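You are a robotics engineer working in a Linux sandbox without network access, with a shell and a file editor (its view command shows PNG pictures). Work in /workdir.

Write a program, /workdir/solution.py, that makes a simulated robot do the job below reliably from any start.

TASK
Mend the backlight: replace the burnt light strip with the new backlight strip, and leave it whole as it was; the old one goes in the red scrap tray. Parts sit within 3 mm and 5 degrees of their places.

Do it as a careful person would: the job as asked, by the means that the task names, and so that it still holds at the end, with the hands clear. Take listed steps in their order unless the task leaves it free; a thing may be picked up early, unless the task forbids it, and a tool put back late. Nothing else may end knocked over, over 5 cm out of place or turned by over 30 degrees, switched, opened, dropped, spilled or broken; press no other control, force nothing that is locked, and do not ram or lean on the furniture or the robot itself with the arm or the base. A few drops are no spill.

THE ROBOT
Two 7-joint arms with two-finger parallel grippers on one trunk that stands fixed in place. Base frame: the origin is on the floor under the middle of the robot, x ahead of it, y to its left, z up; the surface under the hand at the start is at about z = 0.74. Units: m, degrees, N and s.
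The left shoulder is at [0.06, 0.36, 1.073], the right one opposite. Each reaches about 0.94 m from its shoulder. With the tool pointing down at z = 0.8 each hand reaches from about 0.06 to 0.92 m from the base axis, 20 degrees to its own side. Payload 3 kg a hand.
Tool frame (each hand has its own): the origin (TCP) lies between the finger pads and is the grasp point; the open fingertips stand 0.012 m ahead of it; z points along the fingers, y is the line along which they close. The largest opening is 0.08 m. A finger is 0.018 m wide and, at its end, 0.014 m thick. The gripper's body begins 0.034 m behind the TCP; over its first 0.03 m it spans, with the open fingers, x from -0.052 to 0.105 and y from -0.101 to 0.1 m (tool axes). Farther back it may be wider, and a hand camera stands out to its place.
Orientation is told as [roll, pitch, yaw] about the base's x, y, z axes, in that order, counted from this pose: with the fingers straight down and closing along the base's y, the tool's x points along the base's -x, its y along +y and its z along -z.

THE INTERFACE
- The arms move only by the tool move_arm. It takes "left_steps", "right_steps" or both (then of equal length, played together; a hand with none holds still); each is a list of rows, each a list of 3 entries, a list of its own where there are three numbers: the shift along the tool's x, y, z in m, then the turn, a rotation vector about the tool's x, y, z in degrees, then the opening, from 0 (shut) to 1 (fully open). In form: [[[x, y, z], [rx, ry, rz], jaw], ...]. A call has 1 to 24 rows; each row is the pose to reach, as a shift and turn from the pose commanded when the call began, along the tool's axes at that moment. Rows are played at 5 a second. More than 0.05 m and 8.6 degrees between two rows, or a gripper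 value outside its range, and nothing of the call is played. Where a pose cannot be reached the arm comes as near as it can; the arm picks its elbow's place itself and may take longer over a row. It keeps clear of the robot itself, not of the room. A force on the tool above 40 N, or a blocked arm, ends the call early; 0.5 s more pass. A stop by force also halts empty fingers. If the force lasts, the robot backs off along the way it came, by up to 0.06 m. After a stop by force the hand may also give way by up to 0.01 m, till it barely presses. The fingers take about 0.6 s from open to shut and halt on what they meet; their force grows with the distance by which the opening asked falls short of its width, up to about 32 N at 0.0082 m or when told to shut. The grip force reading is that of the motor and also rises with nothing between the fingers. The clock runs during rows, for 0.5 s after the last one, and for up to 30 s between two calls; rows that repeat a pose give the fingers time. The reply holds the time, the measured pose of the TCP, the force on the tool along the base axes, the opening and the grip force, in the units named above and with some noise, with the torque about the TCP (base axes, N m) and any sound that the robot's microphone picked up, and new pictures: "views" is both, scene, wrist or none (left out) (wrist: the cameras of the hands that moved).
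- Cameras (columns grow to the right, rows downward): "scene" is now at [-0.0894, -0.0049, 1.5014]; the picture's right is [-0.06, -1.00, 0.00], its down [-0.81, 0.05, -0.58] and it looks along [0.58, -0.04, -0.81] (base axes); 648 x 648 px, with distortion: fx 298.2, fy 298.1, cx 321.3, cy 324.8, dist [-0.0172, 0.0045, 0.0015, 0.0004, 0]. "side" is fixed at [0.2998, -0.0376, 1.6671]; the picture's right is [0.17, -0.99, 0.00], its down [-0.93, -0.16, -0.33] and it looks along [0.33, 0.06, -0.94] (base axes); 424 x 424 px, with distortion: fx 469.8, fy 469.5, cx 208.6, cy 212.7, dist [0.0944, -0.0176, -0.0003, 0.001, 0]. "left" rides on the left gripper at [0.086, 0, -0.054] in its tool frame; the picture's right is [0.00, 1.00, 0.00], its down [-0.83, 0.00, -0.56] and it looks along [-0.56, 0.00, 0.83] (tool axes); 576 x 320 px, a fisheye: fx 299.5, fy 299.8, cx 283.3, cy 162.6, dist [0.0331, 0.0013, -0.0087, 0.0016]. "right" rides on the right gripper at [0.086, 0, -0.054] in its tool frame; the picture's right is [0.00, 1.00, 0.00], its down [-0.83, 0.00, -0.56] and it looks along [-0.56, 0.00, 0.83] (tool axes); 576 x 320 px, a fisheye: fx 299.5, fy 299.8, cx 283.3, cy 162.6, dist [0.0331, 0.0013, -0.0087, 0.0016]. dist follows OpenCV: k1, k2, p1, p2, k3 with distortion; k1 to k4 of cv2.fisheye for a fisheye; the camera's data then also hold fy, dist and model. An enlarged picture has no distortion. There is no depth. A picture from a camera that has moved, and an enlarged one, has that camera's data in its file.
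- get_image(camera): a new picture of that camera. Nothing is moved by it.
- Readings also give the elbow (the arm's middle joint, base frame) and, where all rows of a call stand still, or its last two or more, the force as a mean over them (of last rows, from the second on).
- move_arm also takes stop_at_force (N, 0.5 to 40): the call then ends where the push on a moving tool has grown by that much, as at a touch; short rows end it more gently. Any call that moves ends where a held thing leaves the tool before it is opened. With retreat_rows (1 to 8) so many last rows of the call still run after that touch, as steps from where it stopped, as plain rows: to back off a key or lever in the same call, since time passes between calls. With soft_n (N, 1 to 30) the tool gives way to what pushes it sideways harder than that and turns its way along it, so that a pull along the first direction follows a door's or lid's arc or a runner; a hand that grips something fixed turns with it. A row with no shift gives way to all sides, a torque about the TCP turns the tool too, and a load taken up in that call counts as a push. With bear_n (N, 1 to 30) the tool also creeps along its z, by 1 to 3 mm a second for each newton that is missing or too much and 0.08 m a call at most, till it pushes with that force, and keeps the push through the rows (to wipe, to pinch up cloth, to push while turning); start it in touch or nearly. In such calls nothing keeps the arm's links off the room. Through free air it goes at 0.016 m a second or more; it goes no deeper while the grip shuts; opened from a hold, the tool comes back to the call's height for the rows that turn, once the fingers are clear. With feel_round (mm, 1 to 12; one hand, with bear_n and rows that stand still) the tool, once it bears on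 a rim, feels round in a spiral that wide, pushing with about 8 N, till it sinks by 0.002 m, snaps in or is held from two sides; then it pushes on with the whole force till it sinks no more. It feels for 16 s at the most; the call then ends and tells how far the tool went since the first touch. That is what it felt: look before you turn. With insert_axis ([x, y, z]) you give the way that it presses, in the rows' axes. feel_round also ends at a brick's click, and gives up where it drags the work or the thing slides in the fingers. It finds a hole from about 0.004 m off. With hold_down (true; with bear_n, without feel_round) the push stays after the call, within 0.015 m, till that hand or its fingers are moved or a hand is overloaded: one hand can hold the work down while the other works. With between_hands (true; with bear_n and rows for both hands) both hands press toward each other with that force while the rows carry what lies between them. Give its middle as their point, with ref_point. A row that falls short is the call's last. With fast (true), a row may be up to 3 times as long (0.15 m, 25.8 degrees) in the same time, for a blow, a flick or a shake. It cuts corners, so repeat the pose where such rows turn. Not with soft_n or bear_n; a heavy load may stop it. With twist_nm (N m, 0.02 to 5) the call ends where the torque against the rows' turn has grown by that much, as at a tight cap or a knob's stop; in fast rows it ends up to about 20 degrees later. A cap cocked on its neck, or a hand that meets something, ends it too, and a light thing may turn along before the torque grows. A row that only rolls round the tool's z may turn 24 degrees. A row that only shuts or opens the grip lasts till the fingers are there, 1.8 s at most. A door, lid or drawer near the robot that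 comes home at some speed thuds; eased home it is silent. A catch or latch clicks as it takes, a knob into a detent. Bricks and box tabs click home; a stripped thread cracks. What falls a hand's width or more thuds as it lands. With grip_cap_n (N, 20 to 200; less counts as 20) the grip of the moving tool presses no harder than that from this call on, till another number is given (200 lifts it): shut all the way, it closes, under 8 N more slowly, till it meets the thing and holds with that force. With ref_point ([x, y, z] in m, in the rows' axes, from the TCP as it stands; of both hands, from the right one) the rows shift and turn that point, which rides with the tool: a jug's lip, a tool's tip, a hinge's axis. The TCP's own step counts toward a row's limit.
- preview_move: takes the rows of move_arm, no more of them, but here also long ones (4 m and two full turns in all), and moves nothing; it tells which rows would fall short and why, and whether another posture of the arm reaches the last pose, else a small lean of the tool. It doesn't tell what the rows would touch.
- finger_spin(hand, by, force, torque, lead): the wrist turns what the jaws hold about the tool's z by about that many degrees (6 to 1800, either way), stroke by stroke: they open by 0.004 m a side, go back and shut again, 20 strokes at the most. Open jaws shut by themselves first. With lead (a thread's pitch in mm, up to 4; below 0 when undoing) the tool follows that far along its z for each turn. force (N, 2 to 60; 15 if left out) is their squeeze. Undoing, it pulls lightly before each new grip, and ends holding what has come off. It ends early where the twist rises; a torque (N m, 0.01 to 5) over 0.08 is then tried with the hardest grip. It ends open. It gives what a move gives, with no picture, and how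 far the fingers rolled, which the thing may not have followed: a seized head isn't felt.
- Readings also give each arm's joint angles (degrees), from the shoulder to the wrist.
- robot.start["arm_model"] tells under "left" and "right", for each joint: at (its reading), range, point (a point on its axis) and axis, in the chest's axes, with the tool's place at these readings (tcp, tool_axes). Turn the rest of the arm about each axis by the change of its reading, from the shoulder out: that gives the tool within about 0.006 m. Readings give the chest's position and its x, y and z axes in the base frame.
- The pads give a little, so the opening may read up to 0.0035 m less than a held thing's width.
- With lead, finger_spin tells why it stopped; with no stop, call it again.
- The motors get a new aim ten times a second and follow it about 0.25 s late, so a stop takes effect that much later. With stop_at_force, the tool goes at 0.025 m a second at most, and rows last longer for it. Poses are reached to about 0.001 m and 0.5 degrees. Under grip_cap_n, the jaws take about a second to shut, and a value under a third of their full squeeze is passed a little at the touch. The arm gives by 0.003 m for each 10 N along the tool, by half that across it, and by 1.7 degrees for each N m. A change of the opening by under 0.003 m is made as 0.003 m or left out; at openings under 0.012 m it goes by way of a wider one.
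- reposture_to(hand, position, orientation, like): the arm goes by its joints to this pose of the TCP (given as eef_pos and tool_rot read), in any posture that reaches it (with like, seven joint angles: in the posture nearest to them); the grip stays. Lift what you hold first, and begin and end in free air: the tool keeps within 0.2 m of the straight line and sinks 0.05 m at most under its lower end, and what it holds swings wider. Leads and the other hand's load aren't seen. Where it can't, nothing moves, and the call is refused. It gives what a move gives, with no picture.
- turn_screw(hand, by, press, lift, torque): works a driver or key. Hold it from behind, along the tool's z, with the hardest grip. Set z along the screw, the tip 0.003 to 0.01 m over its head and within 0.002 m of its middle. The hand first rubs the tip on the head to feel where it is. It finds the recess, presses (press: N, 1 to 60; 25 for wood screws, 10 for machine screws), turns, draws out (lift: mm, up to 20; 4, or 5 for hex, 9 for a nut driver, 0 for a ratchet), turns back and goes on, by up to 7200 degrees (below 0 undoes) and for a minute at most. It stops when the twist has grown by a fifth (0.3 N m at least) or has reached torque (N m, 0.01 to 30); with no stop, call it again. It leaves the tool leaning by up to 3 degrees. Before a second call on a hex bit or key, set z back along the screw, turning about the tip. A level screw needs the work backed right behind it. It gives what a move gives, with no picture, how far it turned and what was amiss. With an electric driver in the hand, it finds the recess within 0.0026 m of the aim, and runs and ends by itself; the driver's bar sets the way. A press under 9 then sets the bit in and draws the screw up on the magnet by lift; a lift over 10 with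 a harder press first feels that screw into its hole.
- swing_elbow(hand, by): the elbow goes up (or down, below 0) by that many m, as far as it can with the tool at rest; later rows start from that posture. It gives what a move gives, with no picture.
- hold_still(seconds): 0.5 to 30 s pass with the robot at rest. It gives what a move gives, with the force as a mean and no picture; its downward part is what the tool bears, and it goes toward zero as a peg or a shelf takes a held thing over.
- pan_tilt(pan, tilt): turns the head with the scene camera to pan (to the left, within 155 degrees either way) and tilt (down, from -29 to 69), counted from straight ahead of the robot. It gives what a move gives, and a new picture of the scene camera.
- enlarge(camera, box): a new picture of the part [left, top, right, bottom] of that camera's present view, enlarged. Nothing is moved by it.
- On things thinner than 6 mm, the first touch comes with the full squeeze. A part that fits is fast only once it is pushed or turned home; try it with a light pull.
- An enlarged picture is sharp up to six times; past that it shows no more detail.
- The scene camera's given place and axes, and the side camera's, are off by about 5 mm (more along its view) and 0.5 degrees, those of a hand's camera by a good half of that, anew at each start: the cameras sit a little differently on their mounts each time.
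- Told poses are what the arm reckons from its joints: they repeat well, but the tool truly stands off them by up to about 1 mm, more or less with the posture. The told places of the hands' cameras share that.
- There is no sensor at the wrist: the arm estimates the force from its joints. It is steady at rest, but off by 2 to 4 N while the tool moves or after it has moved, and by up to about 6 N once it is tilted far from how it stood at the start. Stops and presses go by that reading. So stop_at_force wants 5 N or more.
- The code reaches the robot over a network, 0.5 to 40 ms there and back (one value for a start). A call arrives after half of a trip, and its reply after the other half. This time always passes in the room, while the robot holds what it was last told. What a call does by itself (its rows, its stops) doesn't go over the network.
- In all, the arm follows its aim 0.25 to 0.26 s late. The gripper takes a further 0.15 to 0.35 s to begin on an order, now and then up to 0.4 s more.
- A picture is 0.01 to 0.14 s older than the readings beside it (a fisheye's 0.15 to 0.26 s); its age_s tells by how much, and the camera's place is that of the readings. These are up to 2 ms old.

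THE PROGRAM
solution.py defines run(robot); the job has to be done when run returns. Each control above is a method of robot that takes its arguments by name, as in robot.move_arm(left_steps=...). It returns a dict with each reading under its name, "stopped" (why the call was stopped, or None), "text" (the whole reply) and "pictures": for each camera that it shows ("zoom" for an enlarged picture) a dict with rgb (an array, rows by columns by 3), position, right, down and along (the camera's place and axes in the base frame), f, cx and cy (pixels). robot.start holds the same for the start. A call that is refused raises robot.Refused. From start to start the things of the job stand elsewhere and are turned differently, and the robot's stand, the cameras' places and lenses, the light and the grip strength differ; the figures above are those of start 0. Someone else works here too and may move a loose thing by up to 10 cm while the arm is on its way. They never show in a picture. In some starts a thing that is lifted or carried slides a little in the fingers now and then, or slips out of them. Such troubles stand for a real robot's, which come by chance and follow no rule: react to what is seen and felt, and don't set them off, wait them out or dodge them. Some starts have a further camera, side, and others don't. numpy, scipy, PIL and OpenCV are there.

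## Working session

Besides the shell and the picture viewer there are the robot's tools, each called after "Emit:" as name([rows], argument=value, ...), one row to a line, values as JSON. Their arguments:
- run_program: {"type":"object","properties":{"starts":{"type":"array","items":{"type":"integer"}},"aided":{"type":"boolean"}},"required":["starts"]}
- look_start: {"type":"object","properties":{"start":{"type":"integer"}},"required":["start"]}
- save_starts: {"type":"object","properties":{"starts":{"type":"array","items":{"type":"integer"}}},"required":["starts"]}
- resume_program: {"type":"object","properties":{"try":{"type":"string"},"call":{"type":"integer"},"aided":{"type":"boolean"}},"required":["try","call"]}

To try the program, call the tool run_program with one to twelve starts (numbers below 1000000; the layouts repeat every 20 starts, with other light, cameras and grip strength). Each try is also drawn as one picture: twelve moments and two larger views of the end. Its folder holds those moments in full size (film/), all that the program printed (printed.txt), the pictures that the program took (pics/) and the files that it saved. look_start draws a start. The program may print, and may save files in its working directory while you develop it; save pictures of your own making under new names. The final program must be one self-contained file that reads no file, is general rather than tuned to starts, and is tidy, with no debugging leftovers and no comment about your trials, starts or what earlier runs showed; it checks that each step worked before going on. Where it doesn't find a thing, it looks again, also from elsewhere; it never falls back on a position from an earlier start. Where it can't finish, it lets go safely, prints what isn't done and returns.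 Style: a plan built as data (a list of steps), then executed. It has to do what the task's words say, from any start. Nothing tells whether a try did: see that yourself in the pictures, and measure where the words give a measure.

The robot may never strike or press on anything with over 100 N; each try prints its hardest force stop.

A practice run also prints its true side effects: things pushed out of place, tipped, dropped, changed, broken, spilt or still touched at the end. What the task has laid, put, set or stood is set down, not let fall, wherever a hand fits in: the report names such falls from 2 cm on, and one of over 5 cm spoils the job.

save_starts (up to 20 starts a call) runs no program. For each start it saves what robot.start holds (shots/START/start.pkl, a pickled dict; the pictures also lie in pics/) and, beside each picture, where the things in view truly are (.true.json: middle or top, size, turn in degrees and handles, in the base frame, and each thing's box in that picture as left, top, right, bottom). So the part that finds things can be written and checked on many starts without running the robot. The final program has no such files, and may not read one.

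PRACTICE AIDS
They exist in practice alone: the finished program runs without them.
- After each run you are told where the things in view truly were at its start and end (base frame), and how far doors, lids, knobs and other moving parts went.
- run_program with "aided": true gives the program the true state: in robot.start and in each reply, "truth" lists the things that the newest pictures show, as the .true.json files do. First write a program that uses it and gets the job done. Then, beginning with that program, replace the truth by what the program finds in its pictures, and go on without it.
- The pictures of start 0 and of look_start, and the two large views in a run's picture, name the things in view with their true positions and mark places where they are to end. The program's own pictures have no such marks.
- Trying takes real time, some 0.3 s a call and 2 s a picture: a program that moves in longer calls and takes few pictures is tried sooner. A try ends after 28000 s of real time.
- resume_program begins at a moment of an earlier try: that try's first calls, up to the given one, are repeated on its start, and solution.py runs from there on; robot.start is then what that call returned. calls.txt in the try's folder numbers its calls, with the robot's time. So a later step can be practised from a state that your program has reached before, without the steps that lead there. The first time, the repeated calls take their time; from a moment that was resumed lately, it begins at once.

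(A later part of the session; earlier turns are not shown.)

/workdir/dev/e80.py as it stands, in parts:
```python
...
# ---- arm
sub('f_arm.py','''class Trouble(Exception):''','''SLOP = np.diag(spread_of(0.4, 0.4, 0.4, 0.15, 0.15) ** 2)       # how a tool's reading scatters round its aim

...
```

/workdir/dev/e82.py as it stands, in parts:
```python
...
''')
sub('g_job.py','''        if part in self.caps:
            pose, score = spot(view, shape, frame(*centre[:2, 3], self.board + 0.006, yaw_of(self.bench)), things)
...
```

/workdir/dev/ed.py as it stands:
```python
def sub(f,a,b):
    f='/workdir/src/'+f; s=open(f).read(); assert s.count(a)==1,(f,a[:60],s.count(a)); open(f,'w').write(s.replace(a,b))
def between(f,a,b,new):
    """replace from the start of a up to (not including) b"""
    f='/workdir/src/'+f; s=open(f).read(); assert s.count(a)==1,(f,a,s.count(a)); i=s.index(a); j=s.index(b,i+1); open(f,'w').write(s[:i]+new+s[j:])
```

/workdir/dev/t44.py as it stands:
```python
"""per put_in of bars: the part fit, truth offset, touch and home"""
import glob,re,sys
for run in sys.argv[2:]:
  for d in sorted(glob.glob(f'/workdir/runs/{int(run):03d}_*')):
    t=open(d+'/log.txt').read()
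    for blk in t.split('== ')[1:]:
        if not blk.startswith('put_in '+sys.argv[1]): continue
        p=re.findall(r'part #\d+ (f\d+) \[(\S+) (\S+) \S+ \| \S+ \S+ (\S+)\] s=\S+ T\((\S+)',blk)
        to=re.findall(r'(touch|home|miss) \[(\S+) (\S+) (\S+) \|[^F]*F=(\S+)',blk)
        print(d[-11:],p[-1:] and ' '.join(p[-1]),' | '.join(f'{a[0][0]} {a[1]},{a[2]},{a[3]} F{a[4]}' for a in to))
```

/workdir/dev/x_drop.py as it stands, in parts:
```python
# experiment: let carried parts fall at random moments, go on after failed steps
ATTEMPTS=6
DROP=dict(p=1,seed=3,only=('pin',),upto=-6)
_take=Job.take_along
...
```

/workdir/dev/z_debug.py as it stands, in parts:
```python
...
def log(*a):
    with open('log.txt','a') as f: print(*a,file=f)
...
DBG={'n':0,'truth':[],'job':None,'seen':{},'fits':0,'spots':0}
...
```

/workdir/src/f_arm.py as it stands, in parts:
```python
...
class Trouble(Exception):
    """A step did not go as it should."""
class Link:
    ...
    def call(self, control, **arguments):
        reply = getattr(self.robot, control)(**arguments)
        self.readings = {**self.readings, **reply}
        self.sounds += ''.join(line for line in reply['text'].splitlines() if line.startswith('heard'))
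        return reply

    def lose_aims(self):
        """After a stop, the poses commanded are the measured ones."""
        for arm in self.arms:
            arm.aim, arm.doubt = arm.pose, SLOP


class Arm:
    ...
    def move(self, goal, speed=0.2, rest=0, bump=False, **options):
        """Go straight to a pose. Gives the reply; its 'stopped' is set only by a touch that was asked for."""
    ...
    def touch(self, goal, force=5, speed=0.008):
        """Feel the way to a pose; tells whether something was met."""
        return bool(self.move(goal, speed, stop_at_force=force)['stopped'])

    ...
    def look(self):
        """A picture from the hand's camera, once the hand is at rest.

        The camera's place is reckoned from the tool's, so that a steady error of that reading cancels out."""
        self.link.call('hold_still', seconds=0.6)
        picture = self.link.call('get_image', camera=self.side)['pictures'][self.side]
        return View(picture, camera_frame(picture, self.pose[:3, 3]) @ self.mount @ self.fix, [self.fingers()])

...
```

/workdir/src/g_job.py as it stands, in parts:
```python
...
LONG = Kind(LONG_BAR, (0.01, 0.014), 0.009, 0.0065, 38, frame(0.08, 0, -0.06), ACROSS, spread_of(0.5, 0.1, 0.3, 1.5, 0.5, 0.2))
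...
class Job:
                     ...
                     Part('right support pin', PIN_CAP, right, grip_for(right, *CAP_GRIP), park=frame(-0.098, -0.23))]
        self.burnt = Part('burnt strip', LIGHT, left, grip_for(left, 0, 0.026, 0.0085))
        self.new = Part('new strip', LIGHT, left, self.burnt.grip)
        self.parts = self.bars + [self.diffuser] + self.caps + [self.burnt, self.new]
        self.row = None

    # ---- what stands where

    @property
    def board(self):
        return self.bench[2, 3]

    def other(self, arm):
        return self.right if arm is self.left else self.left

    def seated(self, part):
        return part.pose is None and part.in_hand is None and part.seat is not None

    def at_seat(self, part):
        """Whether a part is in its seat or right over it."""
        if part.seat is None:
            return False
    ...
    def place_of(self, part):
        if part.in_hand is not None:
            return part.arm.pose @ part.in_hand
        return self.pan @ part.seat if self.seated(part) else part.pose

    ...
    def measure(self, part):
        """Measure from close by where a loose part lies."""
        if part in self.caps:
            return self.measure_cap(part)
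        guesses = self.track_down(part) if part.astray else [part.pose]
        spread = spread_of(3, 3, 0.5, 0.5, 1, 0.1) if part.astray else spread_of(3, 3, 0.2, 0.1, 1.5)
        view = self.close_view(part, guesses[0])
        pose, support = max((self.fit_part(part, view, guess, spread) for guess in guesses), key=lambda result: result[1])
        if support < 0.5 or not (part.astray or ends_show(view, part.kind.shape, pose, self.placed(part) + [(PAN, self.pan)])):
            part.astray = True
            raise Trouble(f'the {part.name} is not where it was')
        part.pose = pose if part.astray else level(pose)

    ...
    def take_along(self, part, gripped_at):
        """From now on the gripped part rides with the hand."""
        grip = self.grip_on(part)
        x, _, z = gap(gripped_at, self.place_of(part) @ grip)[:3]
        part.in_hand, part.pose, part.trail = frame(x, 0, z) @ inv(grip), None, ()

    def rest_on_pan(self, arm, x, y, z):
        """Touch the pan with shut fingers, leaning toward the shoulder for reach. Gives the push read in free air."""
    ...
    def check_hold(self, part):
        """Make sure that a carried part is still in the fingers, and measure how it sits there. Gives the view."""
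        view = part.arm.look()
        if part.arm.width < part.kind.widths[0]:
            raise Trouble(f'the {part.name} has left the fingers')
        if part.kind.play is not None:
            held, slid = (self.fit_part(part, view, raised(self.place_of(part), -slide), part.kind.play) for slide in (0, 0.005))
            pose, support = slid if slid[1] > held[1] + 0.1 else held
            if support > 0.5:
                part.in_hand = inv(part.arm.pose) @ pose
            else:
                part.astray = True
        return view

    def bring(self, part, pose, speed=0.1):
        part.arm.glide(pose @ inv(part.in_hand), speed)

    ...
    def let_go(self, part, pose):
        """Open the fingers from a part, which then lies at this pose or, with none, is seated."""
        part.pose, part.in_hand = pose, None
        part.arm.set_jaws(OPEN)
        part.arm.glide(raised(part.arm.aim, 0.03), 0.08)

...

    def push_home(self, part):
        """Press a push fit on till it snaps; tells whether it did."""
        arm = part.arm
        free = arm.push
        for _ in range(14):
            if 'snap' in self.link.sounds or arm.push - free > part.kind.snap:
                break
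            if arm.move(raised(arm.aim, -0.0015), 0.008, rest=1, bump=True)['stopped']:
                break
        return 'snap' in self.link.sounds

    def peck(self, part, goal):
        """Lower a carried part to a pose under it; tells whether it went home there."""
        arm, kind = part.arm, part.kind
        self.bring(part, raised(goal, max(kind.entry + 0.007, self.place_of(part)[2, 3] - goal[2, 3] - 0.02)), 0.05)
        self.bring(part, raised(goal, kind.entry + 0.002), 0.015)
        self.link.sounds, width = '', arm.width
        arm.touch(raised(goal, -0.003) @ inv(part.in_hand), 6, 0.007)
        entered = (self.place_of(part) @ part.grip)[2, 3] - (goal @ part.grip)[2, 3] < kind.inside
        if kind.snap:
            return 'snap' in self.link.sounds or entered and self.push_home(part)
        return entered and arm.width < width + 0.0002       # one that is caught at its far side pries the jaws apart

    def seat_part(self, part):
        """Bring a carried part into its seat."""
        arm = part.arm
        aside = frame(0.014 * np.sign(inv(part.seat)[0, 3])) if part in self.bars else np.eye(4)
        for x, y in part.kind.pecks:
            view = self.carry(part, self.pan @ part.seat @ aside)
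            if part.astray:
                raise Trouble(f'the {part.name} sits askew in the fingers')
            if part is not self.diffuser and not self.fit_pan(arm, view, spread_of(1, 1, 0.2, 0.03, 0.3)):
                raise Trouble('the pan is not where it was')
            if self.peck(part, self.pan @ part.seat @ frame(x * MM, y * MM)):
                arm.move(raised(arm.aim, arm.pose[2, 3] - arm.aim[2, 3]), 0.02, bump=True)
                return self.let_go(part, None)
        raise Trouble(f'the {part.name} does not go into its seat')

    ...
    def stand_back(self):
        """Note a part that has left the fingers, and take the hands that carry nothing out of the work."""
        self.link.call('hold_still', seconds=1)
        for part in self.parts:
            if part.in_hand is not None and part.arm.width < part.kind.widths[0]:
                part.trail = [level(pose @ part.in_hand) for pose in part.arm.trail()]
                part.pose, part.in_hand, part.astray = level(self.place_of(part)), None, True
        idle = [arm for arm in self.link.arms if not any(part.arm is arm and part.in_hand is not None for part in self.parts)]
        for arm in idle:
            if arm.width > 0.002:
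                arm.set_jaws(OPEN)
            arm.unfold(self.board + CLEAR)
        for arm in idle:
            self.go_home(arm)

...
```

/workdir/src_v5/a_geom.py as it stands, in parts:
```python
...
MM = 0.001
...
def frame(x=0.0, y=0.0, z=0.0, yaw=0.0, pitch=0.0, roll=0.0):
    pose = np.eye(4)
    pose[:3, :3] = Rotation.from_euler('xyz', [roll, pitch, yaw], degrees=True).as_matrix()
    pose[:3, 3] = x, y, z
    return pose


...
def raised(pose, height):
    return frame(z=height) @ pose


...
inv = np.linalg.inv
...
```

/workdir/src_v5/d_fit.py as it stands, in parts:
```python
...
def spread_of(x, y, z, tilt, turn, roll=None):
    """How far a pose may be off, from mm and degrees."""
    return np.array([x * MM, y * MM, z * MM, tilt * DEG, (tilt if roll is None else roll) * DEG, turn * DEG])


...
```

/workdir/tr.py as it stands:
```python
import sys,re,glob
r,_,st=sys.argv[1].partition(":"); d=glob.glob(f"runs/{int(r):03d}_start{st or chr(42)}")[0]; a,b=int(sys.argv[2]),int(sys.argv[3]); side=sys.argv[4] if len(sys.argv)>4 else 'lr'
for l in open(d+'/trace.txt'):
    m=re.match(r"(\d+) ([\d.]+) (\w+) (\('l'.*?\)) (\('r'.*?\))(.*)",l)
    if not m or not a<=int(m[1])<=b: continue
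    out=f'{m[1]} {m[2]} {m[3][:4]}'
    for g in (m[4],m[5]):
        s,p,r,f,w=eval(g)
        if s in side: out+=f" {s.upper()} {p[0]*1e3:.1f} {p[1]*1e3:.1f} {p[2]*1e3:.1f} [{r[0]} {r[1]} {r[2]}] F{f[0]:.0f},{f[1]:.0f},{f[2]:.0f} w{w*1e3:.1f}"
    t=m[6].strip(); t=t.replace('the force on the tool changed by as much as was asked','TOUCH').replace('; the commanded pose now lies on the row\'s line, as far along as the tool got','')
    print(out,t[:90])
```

View /workdir/v/a.png

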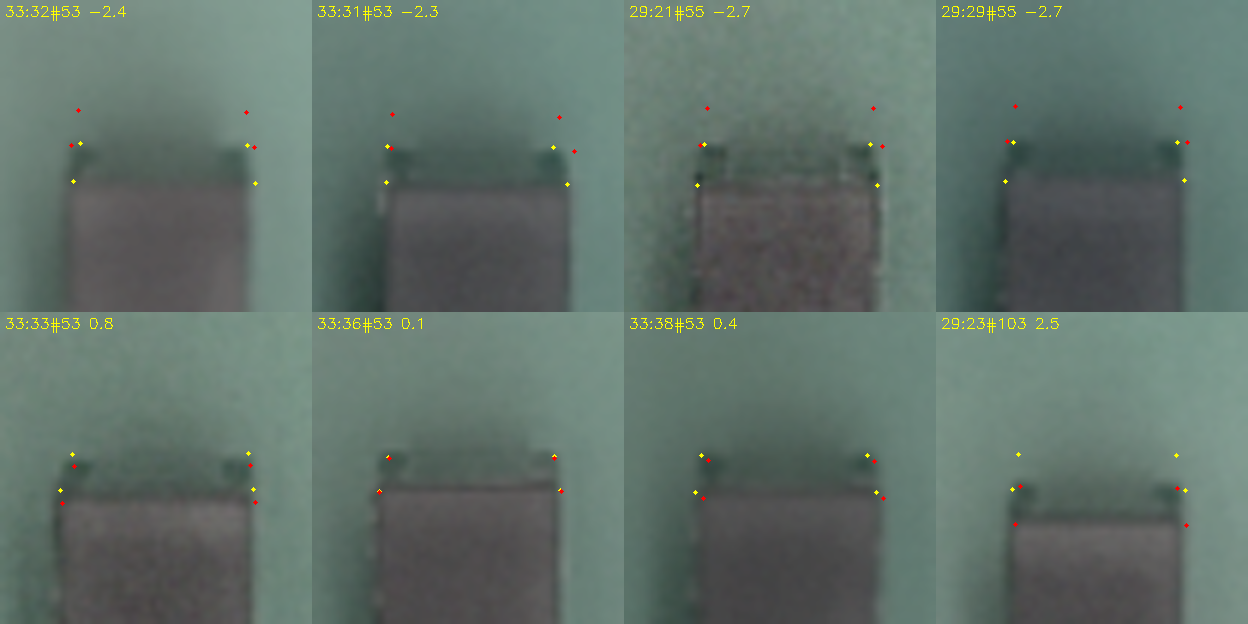

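```bash
cd /workdir && python tr.py 33:39 398 446 r | cut -c1-125; python dev/t44.py left 29 33 | grep -v pin | cut -c1-120 | head -0
```

```text
398 532.1 hold R 449.7 -313.6 832.3 [-0.1 0.0 90.3] F-2,1,1 w24.0 [0.233, 0.4949, 1.3152] [0.1731, -0.5261, 1.3309]
399 532.1 get_ R 449.7 -313.6 832.3 [-0.1 0.0 90.3] F-2,1,1 w24.0 taken [0.233, 0.4949, 1.3152] [0.1731, -0.5261, 1.3309]
400 533.1 move R 450.0 -368.9 812.2 [-0.1 -0.1 90.3] F-3,0,0 w24.0 [0.233, 0.4949, 1.3152] [0.1631, -0.5469, 1.3202]
401 533.8 move R 449.9 -368.8 783.7 [-0.1 0.0 90.2] F-2,1,-1 w24.0 [0.233, 0.4949, 1.3152] [0.1861, -0.554, 1.3029]
402 535.3 move R 450.3 -369.2 762.0 [-0.1 0.0 90.2] F-3,2,-1 w24.0 [0.233, 0.4949, 1.3152] [0.2019, -0.561, 1.2869]
403 536.4 move R 450.2 -369.3 761.9 [-0.1 0.0 90.2] F-2,2,-1 w0.0 [0.233, 0.4949, 1.3152] [0.2019, -0.561, 1.2869]
404 537.9 hold R 450.2 -369.2 761.9 [-0.1 0.0 90.2] F-2,2,-1 w0.0 [0.233, 0.4949, 1.3152] [0.2019, -0.561, 1.2869]
405 538.8 move R 450.2 -369.2 761.9 [-0.1 0.0 90.2] F-2,2,-1 w0.0 [0.233, 0.4949, 1.3152] [0.2019, -0.561, 1.2869]
406 540.1 move R 449.6 -369.1 833.6 [-0.1 0.1 90.3] F-3,1,-1 w0.0 [0.233, 0.4949, 1.3152] [0.146, -0.537, 1.3341]
407 540.9 move R 450.3 -368.9 834.0 [-0.1 0.0 90.2] F-2,1,-2 w0.0 [0.233, 0.4949, 1.3152] [0.146, -0.537, 1.3332]
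408 542.2 move R 528.4 -459.5 919.8 [0.0 -0.1 90.3] F-1,-1,-2 w0.0 [0.233, 0.4949, 1.3152] [0.1151, -0.5581, 1.327]
409 543.1 repo R 528.2 -459.0 919.4 [-0.1 0.0 90.2] F-1,-1,0 w0.0 [0.233, 0.4949, 1.3152] [0.1129, -0.57, 1.3179]
410 546.0 move R 409.9 -369.8 1028.8 [0.1 0.0 -0.3] F-1,-1,-1 w0.0 [0.233, 0.4949, 1.3152] [-0.031, -0.5191, 1.344]
411 547.1 hold R 409.6 -369.7 1028.6 [0.1 0.0 0.2] F-2,0,-0 w0.0 [0.233, 0.4949, 1.3152] [-0.031, -0.5191, 1.3431]
412 547.1 get_ R 409.6 -369.7 1028.6 [0.1 0.0 0.2] F-2,0,-0 w0.0 taken [0.233, 0.4949, 1.3152] [-0.031, -0.5191, 1.3431]
413 550.2 move R 445.9 -364.9 837.7 [0.0 0.0 90.5] F-2,-0,-2 w24.0 [0.233, 0.4949, 1.3152] [0.143, -0.5272, 1.3408]
414 551.3 hold R 445.9 -365.0 837.7 [0.0 0.1 90.3] F-2,0,-0 w24.0 [0.233, 0.4949, 1.3152] [0.143, -0.5272, 1.3408]
415 551.3 get_ R 445.9 -365.0 837.7 [0.0 0.1 90.3] F-2,0,-0 w24.0 taken [0.233, 0.4949, 1.3152] [0.143, -0.5272, 1.3408]
416 552.6 move R 450.1 -421.5 811.1 [0.1 -0.1 90.4] F-1,0,2 w24.0 [0.233, 0.4949, 1.3152] [0.1462, -0.549, 1.3251]
417 553.4 move R 450.6 -420.1 784.0 [0.0 0.0 90.4] F-3,-0,-1 w24.0 [0.233, 0.4949, 1.3152] [0.167, -0.5592, 1.3081]
418 554.9 move R 450.4 -421.1 762.0 [0.0 0.0 90.3] F-2,-1,1 w24.0 [0.233, 0.4949, 1.3152] [0.18, -0.5719, 1.2911]
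419 555.8 move R 450.8 -421.1 760.3 [0.0 0.1 90.4] F-2,-0,-1 w24.0 [0.233, 0.4949, 1.3152] [0.1822, -0.572, 1.289]
420 556.8 move R 450.7 -421.1 760.2 [0.0 0.0 90.4] F-2,0,-0 w11.8 stopped in row 1 (right hand): the force on the tool passed
421 557.8 move R 450.8 -421.2 760.3 [0.0 0.1 90.3] F-2,0,-0 w11.8 [0.233, 0.4949, 1.3152] [0.182, -0.5721, 1.2901]
422 558.9 move R 450.7 -421.1 780.3 [0.0 0.1 90.4] F-2,1,-1 w11.8 [0.233, 0.4949, 1.3152] [0.169, -0.5619, 1.3051]
423 560.6 move R 450.0 -420.7 833.7 [0.0 0.1 90.4] F-1,1,-0 w11.8 [0.233, 0.4949, 1.3152] [0.13, -0.5338, 1.34]
424 561.7 hold R 450.2 -420.7 833.6 [0.0 0.0 90.3] F-1,1,-0 w11.8 [0.233, 0.4949, 1.3152] [0.13, -0.5338, 1.34]
425 561.7 get_ R 450.2 -420.7 833.6 [0.0 0.0 90.3] F-1,1,-0 w11.8 taken [0.233, 0.4949, 1.3152] [0.13, -0.5338, 1.34]
426 562.8 move R 449.9 -370.3 834.8 [-0.1 0.1 90.3] F-3,1,0 w11.8 [0.233, 0.4949, 1.3152] [0.1479, -0.522, 1.3418]
427 563.9 hold R 449.9 -370.4 834.6 [0.0 0.0 90.4] F-3,1,-0 w11.8 [0.233, 0.4949, 1.3152] [0.1479, -0.5231, 1.342]
428 563.9 get_ R 449.9 -370.4 834.6 [0.0 0.0 90.4] F-3,1,-0 w11.8 taken [0.233, 0.4949, 1.3152] [0.1479, -0.5231, 1.342]
429 565.1 move R 450.0 -370.1 804.2 [0.0 0.0 90.4] F-2,2,2 w11.8 [0.233, 0.4949, 1.3152] [0.1749, -0.5311, 1.3267]
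430 567.2 move R 450.4 -370.2 768.2 [0.0 0.0 89.9] F-1,1,1 w11.8 [0.233, 0.4949, 1.3152] [0.203, -0.544, 1.3019]
431 569.5 move R 449.5 -370.4 760.3 [0.0 0.0 89.9] F-1,-1,-0 w11.8 stopped in row 10 (right hand): the force on the tool pass
432 570.8 move R 449.6 -370.5 760.2 [0.0 0.0 89.9] F-2,-0,0 w23.8 [0.233, 0.4949, 1.3152] [0.2089, -0.5457, 1.2959]
433 571.8 move R 449.4 -370.8 790.2 [0.0 0.0 89.8] F0,0,-0 w23.8 [0.233, 0.4949, 1.3152] [0.1871, -0.531, 1.3202]
434 572.7 move R 449.5 -370.4 833.7 [0.0 0.1 89.9] F-3,-0,-1 w23.8 [0.233, 0.4949, 1.3152] [0.1499, -0.5141, 1.3472]
435 574.0 move R 549.8 -252.2 873.3 [0.2 0.1 89.8] F-2,1,-1 w23.8 [0.233, 0.4949, 1.3152] [0.23, -0.487, 1.321]
436 575.1 hold R 549.3 -252.6 873.2 [0.0 0.0 89.9] F-3,1,-1 w23.8 [0.233, 0.4949, 1.3152] [0.2301, -0.4879, 1.3211]
437 575.1 get_ R 549.3 -252.6 873.2 [0.0 0.0 89.9] F-3,1,-1 w23.8 taken [0.233, 0.4949, 1.3152] [0.2301, -0.4879, 1.3211]
438 576.5 move R 448.7 -314.7 833.3 [-0.1 0.0 89.9] F-2,-1,1 w23.8 [0.233, 0.4949, 1.3152] [0.173, -0.494, 1.3489]
439 577.3 move R 449.6 -314.4 831.7 [0.0 0.0 89.9] F-2,0,-3 w23.8 [0.233, 0.4949, 1.3152] [0.175, -0.495, 1.3469]
440 578.4 hold R 449.6 -314.6 831.7 [0.0 0.0 89.9] F-2,0,-3 w23.8 [0.233, 0.4949, 1.3152] [0.175, -0.495, 1.3469]
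441 578.4 get_ R 449.6 -314.6 831.7 [0.0 0.0 89.9] F-2,0,-3 w23.8 taken [0.233, 0.4949, 1.3152] [0.175, -0.495, 1.3469]
442 579.4 move R 449.2 -370.5 811.5 [0.0 -0.3 90.1] F-2,1,1 w23.8 [0.233, 0.4949, 1.3152] [0.1702, -0.5189, 1.336]
443 580.3 move R 449.6 -371.2 783.9 [0.1 -0.1 90.1] F-0,0,-1 w23.8 [0.233, 0.4949, 1.3152] [0.1939, -0.529, 1.3189]
444 581.8 move R 449.4 -370.3 762.2 [0.1 -0.1 90.0] F-2,-1,1 w23.8 [0.233, 0.4949, 1.3152] [0.2111, -0.5371, 1.302]
445 583.1 move R 449.4 -370.3 762.2 [0.1 -0.1 90.0] F-2,-1,1 w11.8 [0.233, 0.4949, 1.3152] [0.2111, -0.5371, 1.302]
446 584.8 move R 449.6 -370.4 811.6 [0.0 -0.1 90.0] F-1,-0,-2 w11.8 [0.233, 0.4949, 1.3152] [0.1711, -0.515, 1.3381]
```

```bash
cd /workdir && python dev/t44.py "left rim" 29 33 | cut -c1-130; python dev/t44.py "right rim" 29 33 | cut -c1-130;  python dev/t44.py "diff" 33 | cut -c1-150;  python dev/t44.py "right sup" 33 | cut -c1-150
```

```text
/029_start1 f69 0.1 -0.1 0.01 -1,-1,-1 t -0.2,0.1,1.4 F1 | h -0.2,-0.2,0.0 F30
029_start21 f69 0.1 0.4 0.10 -0,-1,-0 t -0.0,0.1,1.8 F3 | h -0.3,-0.2,0.2 F28
029_start23 f110 -0.1 2.2 -0.01 0,-2,-0 t -0.3,-0.5,7.2 F1 | m -0.3,-0.5,7.2 F1 | t 0.1,0.3,1.8 F1 | h -0.2,0.1,-0.2 F26
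029_start24 f78 -0.1 -0.0 0.01 -0,-1,-0 t -0.2,0.1,2.1 F0 | h -0.2,0.4,0.4 F22
029_start25 f69 -0.2 0.5 0.03 -0,-1,-0 t -0.2,0.3,1.7 F2 | h -0.3,0.2,0.3 F21
029_start26 f74 -0.0 -0.1 0.15 0,0,-1 t 0.2,0.1,1.4 F0 | h 0.1,-0.1,0.2 F13
029_start28 f69 0.0 0.8 0.06 0,-2,-0 t -0.6,0.1,3.8 F3 | h -0.5,-0.2,0.2 F25
029_start29 f84 -0.1 0.2 0.09 -0,-1,-0 t -0.2,-0.0,1.9 F0 | h -0.1,-0.3,-0.0 F29
029_start30 f69 -0.2 -0.6 -0.08 -0,-0,-0 t -0.2,0.2,1.6 F1 | h 0.0,0.5,0.0 F14
033_start31 f76 0.0 0.9 -0.03 -1,0,-1 t 0.0,-0.4,1.5 F2 | h -0.4,-0.2,-0.0 F26
033_start32 f87 -0.0 0.5 0.12 -0,-1,-1 t 0.2,-0.4,1.3 F3 | h -0.4,-0.4,0.1 F29
033_start33 f67 0.0 0.1 0.02 -0,-1,-1 t -0.0,-0.0,1.6 F1 | h -0.1,0.3,0.2 F20
033_start34 f74 0.1 -0.9 0.08 -0,1,-1 t -0.2,-0.1,2.0 F2 | h -0.1,-0.7,0.3 F18
033_start36 f72 -0.3 2.4 0.05 -0,-2,-1 t -0.3,-0.2,1.7 F2 | h -0.5,-0.3,0.3 F33
033_start37 f69 -0.4 0.1 0.08 -0,-0,-1 t -0.1,-0.2,1.5 F0 | h -0.2,-0.3,0.2 F23
033_start38 f67 -0.1 0.4 0.07 -0,-1,-1 t -0.2,-0.0,2.0 F1 | h -0.5,0.0,0.5 F28
033_start39 f68 -0.5 2.0 -0.03 0,-2,-1 t 0.1,-0.2,2.0 F3 | h -0.4,-0.6,0.3 F30
/029_start1 f76 -0.1 0.8 -0.21 0,-1,-0 t -0.1,0.4,1.7 F2 | h -0.6,0.3,0.0 F24
029_start21 f76 0.1 -0.3 -0.22 0,1,-0 t -0.2,-0.1,1.8 F1 | h -0.2,0.2,0.2 F30
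029_start23 f122 -0.2 1.0 -0.12 -0,-2,0 t -0.2,0.6,1.7 F2 | h -0.2,0.9,-0.4 F28
029_start24 f85 0.3 -0.0 -0.34 0,-0,-0 t 0.2,0.2,1.5 F-1 | h -0.1,0.6,-0.2 F33
029_start25 f76 0.3 0.9 -0.27 -0,-1,0 t 0.2,0.4,1.6 F0 | h 0.2,0.2,-0.1 F28
029_start26 f81 0.1 0.0 -0.21 0,0,-0 t -0.2,-0.1,1.6 F2 | h -0.1,0.0,0.4 F16
029_start28 f76 0.3 -0.5 -0.21 0,0,-1 t -0.4,-0.1,1.4 F2 | h -0.4,0.2,-0.0 F31
029_start29 f91 0.2 1.0 -0.37 0,-2,-0 t -0.0,0.8,1.1 F1 | h 0.2,0.7,-0.2 F23
029_start30 f85 0.1 -0.1 -0.18 1,3,-1 t 0.0,0.2,1.7 F-2 | h -0.2,0.4,0.2 F21
033_start31 f83 -0.3 -2.6 -0.51 1,3,-0 t -0.2,-0.3,1.4 F0 | h -0.2,-0.4,0.1 F19
033_start32 f94 0.4 0.5 -0.25 -1,-1,-1 t 0.3,0.4,1.3 F1 | h -0.3,0.7,-0.3 F30
033_start33 f74 0.4 0.5 -0.37 -0,0,-0 t 0.3,0.2,1.8 F1 | h -0.2,0.6,0.3 F22
033_start34 f81 0.1 -2.7 -0.33 0,3,-1 t -0.1,-0.2,1.6 F3 | h -0.1,-0.2,0.3 F21
033_start36 f79 0.4 -0.4 -0.11 -1,-0,-1 t -0.2,0.1,1.9 F-0 | h -0.2,0.5,-0.2 F29
033_start37 f76 -0.1 -0.7 -0.06 0,1,-1 t -0.0,0.6,2.0 F1 | h -0.3,0.3,0.5 F25
033_start38 f74 -0.0 -2.5 -0.19 0,3,-1 t -0.2,0.3,1.6 F2 | h -0.0,0.3,0.3 F32
033_start39 f75 -0.1 0.1 -0.12 0,1,-1 t 0.3,-0.1,1.5 F3 | h -0.1,0.3,0.1 F32
033_start31 f51 -0.0 0.0 0.28 1,1,-0 t 0.4,0.2,0.6 F-1 | h 0.4,0.2,0.6 F-1
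033_start32 f51 -0.1 -0.2 -0.11 0,-0,-1 t 0.4,0.2,0.2 F-1 | h 0.4,0.2,0.2 F-1
033_start33 f51 -0.5 -1.1 -0.26 0,0,-1 t 0.3,-0.1,0.7 F1 | h 0.3,-0.1,0.7 F1
033_start34 f58 -0.3 -0.8 -0.25 -0,1,-1 t 0.5,-0.0,0.7 F-1 | h 0.5,-0.0,0.7 F-1
033_start35 f51 -0.7 -0.6 -0.23 1,1,-0 t 0.5,0.7,0.1 F-2 | h 0.5,0.7,0.1 F-2
033_start36 f51 -0.2 0.7 0.05 -0,-2,-1 t 0.2,0.7,12.8 F-2 | m 0.2,0.7,12.8 F-2 | t -0.0,0.6,8.1 F-1 | m -0.0,0.6,8.1 F-1 | t 0.2,0.2,0.5 F-2 | h 0.2,0
033_start37 f53 0.1 1.1 0.17 -1,-1,-1 t 0.4,0.2,-0.2 F0 | h 0.4,0.2,-0.2 F0
033_start38 f51 -0.3 -0.2 0.03 0,0,-0 t 0.5,0.1,0.4 F0 | h 0.5,0.1,0.4 F0
033_start39 f52 -0.2 -0.2 0.11 -1,1,-0 t 0.8,-0.4,0.0 F2 | h 0.8,-0.4,0.0 F2
033_start40 f53 -0.5 0.6 0.09 1,1,-0 t 0.4,-0.0,0.5 F-1 | h 0.4,-0.0,0.5 F-1
033_start31 [] t 0.1,0.5,3.4 F-1 | h 0.4,0.4,0.5 F6
033_start32 [] t 0.1,0.2,3.9 F-1 | h 0.1,0.5,-1.1 F10
033_start33 [] t 0.4,0.9,3.6 F1 | h 0.4,0.4,-0.1 F10
033_start34 [] t 0.3,-0.3,4.2 F1 | h 0.2,0.2,0.3 F10
033_start35 [] t 0.2,0.4,3.6 F0 | h 0.5,0.4,-0.3 F10
033_start36 [] t 0.1,0.3,1.6 F-2 | h 0.0,-0.0,0.2 F5
033_start37 [] t 0.1,0.2,6.7 F2 | m 0.1,0.2,6.7 F2 | t -0.2,-0.6,7.1 F0 | m -0.2,-0.6,7.1 F0 | t 0.0,0.7,3.5 F-1 | h 0.1,0.8,-0.7 F6
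033_start38 [] t 0.4,0.7,4.4 F0 | h 0.6,0.7,-1.0 F8
033_start39 [] t 0.2,-0.4,2.5 F0 | h 0.4,-0.2,0.4 F5
033_start40 [] t 0.1,0.3,6.3 F-1 | m 0.1,0.3,6.3 F-1 | t 0.3,-0.1,1.3 F-3 | h 0.6,0.1,0.6 F5
```

```bash
cd /workdir && cp -r src src_v6 && cat > dev/e83.py <<'E'
from ed import *
sub('f_arm.py','''    def lose_aims(self):''','''    @property
    def snapped(self):
        """Whether a push fit has been heard to go on, and not to come off since."""
        return self.sounds.rfind('snap') > self.sounds.rfind('pop')

    def lose_aims(self):''')
sub('g_job.py','''        spread = spread_of(3, 3, 0.5, 0.5, 1, 0.1) if part.astray else spread_of(3, 3, 0.2, 0.1, 1.5)
''','''        along = 0.5 if part in self.bars else 3         # a bar's open end shows two edges
        spread = spread_of(3, 3, 0.5, 0.5, 1, 0.1) if part.astray else spread_of(3, along, 0.2, 0.1, 1.5)
''')
sub('g_job.py','''        part.in_hand, part.pose, part.trail = frame(x, 0, z) @ inv(grip), None, ()
''','''        part.in_hand, part.pose, part.trail = frame(x, 0, z) @ inv(grip), None, ()
        self.link.sounds = ''
''')
sub('g_job.py','''        view = part.arm.look()
        if part.arm.width < part.kind.widths[0]:
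''','''        view = part.arm.look()
        if self.link.snapped:
            raise Trouble(f'the {part.name} has snapped on to the pan')
        if part.arm.width < part.kind.widths[0]:
''')
between('g_job.py','    def push_home(self, part):','    def seat_part(self','''    def push_home(self, part):
        """Press a push fit on till it snaps. A bar that is down but off along its length takes once it is slid."""
        arm, free = part.arm, part.arm.push
        for _ in range(14):
            if self.link.snapped or arm.push - free > part.kind.snap:
                break
            if arm.move(raised(arm.aim, -0.0015), 0.008, rest=1, bump=True)['stopped']:
                break
        down = raised(arm.pose, -0.0005)
        for slide in (0, -2, 2, -4.5, 4.5):
            if part in self.bars and not self.link.snapped:
                arm.move(down @ frame(slide * MM), 0.01, rest=1, bump=True)

    def peck(self, part, goal):
        """Lower a carried part to a pose under it; tells whether it went home there."""
        arm, kind = part.arm, part.kind
        self.bring(part, raised(goal, max(kind.entry + 0.007, self.place_of(part)[2, 3] - goal[2, 3] - 0.02)), 0.05)
        self.bring(part, raised(goal, kind.entry + 0.002), 0.015)
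        width = arm.width
        arm.touch(raised(goal, -0.003) @ inv(part.in_hand), 6, 0.007)
        entered = (self.place_of(part) @ part.grip)[2, 3] - (goal @ part.grip)[2, 3] < kind.inside
        if not kind.snap:
            return entered and arm.width < width + 0.0002       # one that is caught at its far side pries the jaws apart
        if entered:
            self.push_home(part)
        if not self.link.snapped:                               # it may yet take as the push comes off
            arm.move(raised(arm.pose, 0.004), 0.015, rest=1, bump=True)
        return self.link.snapped

''')
sub('g_job.py','''        """Note a part that has left the fingers, and take the hands that carry nothing out of the work."""
        self.link.call('hold_still', seconds=1)
        for part in self.parts:
            if part.in_hand is not None and part.arm.width < part.kind.widths[0]:
''','''        """Note a part that has snapped on or left the fingers, and take the hands that carry nothing out of the work."""
        self.link.call('hold_still', seconds=1)
        for part in self.parts:
            if part.in_hand is not None and part.kind.snap and self.link.snapped:
                part.arm.touch(self.pan @ part.seat @ inv(part.in_hand))
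                self.let_go(part, None)
            elif part.in_hand is not None and part.arm.width < part.kind.widths[0]:
''')
E
cd dev && python e83.py && cd .. && grep -n "sounds" src/*.py && grep -h "heard" runs/03[23]_*/log.txt | sed 's/.*heard/heard/' | cut -c1-40 | sort | uniq -c
```

```text
src/f_arm.py:16:        self.robot, self.readings, self.sounds = robot, robot.start, ''
src/f_arm.py:22:        self.sounds += ''.join(line for line in reply['text'].splitlines() if line.startswith('heard'))
src/f_arm.py:28:        return self.sounds.rfind('snap') > self.sounds.rfind('pop')
src/g_job.py:349:        self.link.sounds = ''
src/g_job.py:371:        self.link.sounds = ''
src/g_job.py:374:            if 'pop' in self.link.sounds or rise > 0.008 and pull < 3:
    101 heard: pop
      8 heard: pop | stopped in row 2 (left hand
      1 heard: pop | stopped in row 2 (right han
      3 heard: pop | stopped in row 3 (left hand
     68 heard: snap
      1 heard: thud
      3 heard: thud, thud
      1 heard: thud, thud, thud
```

```bash
cd /workdir && python - <<'E'
import sys; sys.path.insert(0,'dev')
from ed import *
sub('g_job.py',"        if self.link.snapped:\n            raise Trouble(f'the {part.name} has snapped","        if part.kind.snap and self.link.snapped:\n            raise Trouble(f'the {part.name} has snapped")
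s=open('dev/x_drop.py').read()
s=s.replace("DROP=dict(p=1,seed=3,only=('pin',),upto=-6)","DROP=dict(p=.45,seed=4,only=('bar','strip','diff'),upto=None)")
s=s.replace("ATTEMPTS=6\n","")
s+='''
_seat=Job.seat_part
def seat_part(self,part):
    if part.kind is LONG and not part.astray:
        e=DBG['rng'].choice([-1,1])*DBG['rng'].uniform(2.5,6); part.in_hand=frame(e*MM)@part.in_hand; log(f'  GRIP INJECT {e:.1f}')
    return _seat(self,part)
Job.seat_part=seat_part
'''
open('dev/x_drop.py','w').write(s)
E
./mkd.sh dev/x_drop.py
```

```text
(no output)
```

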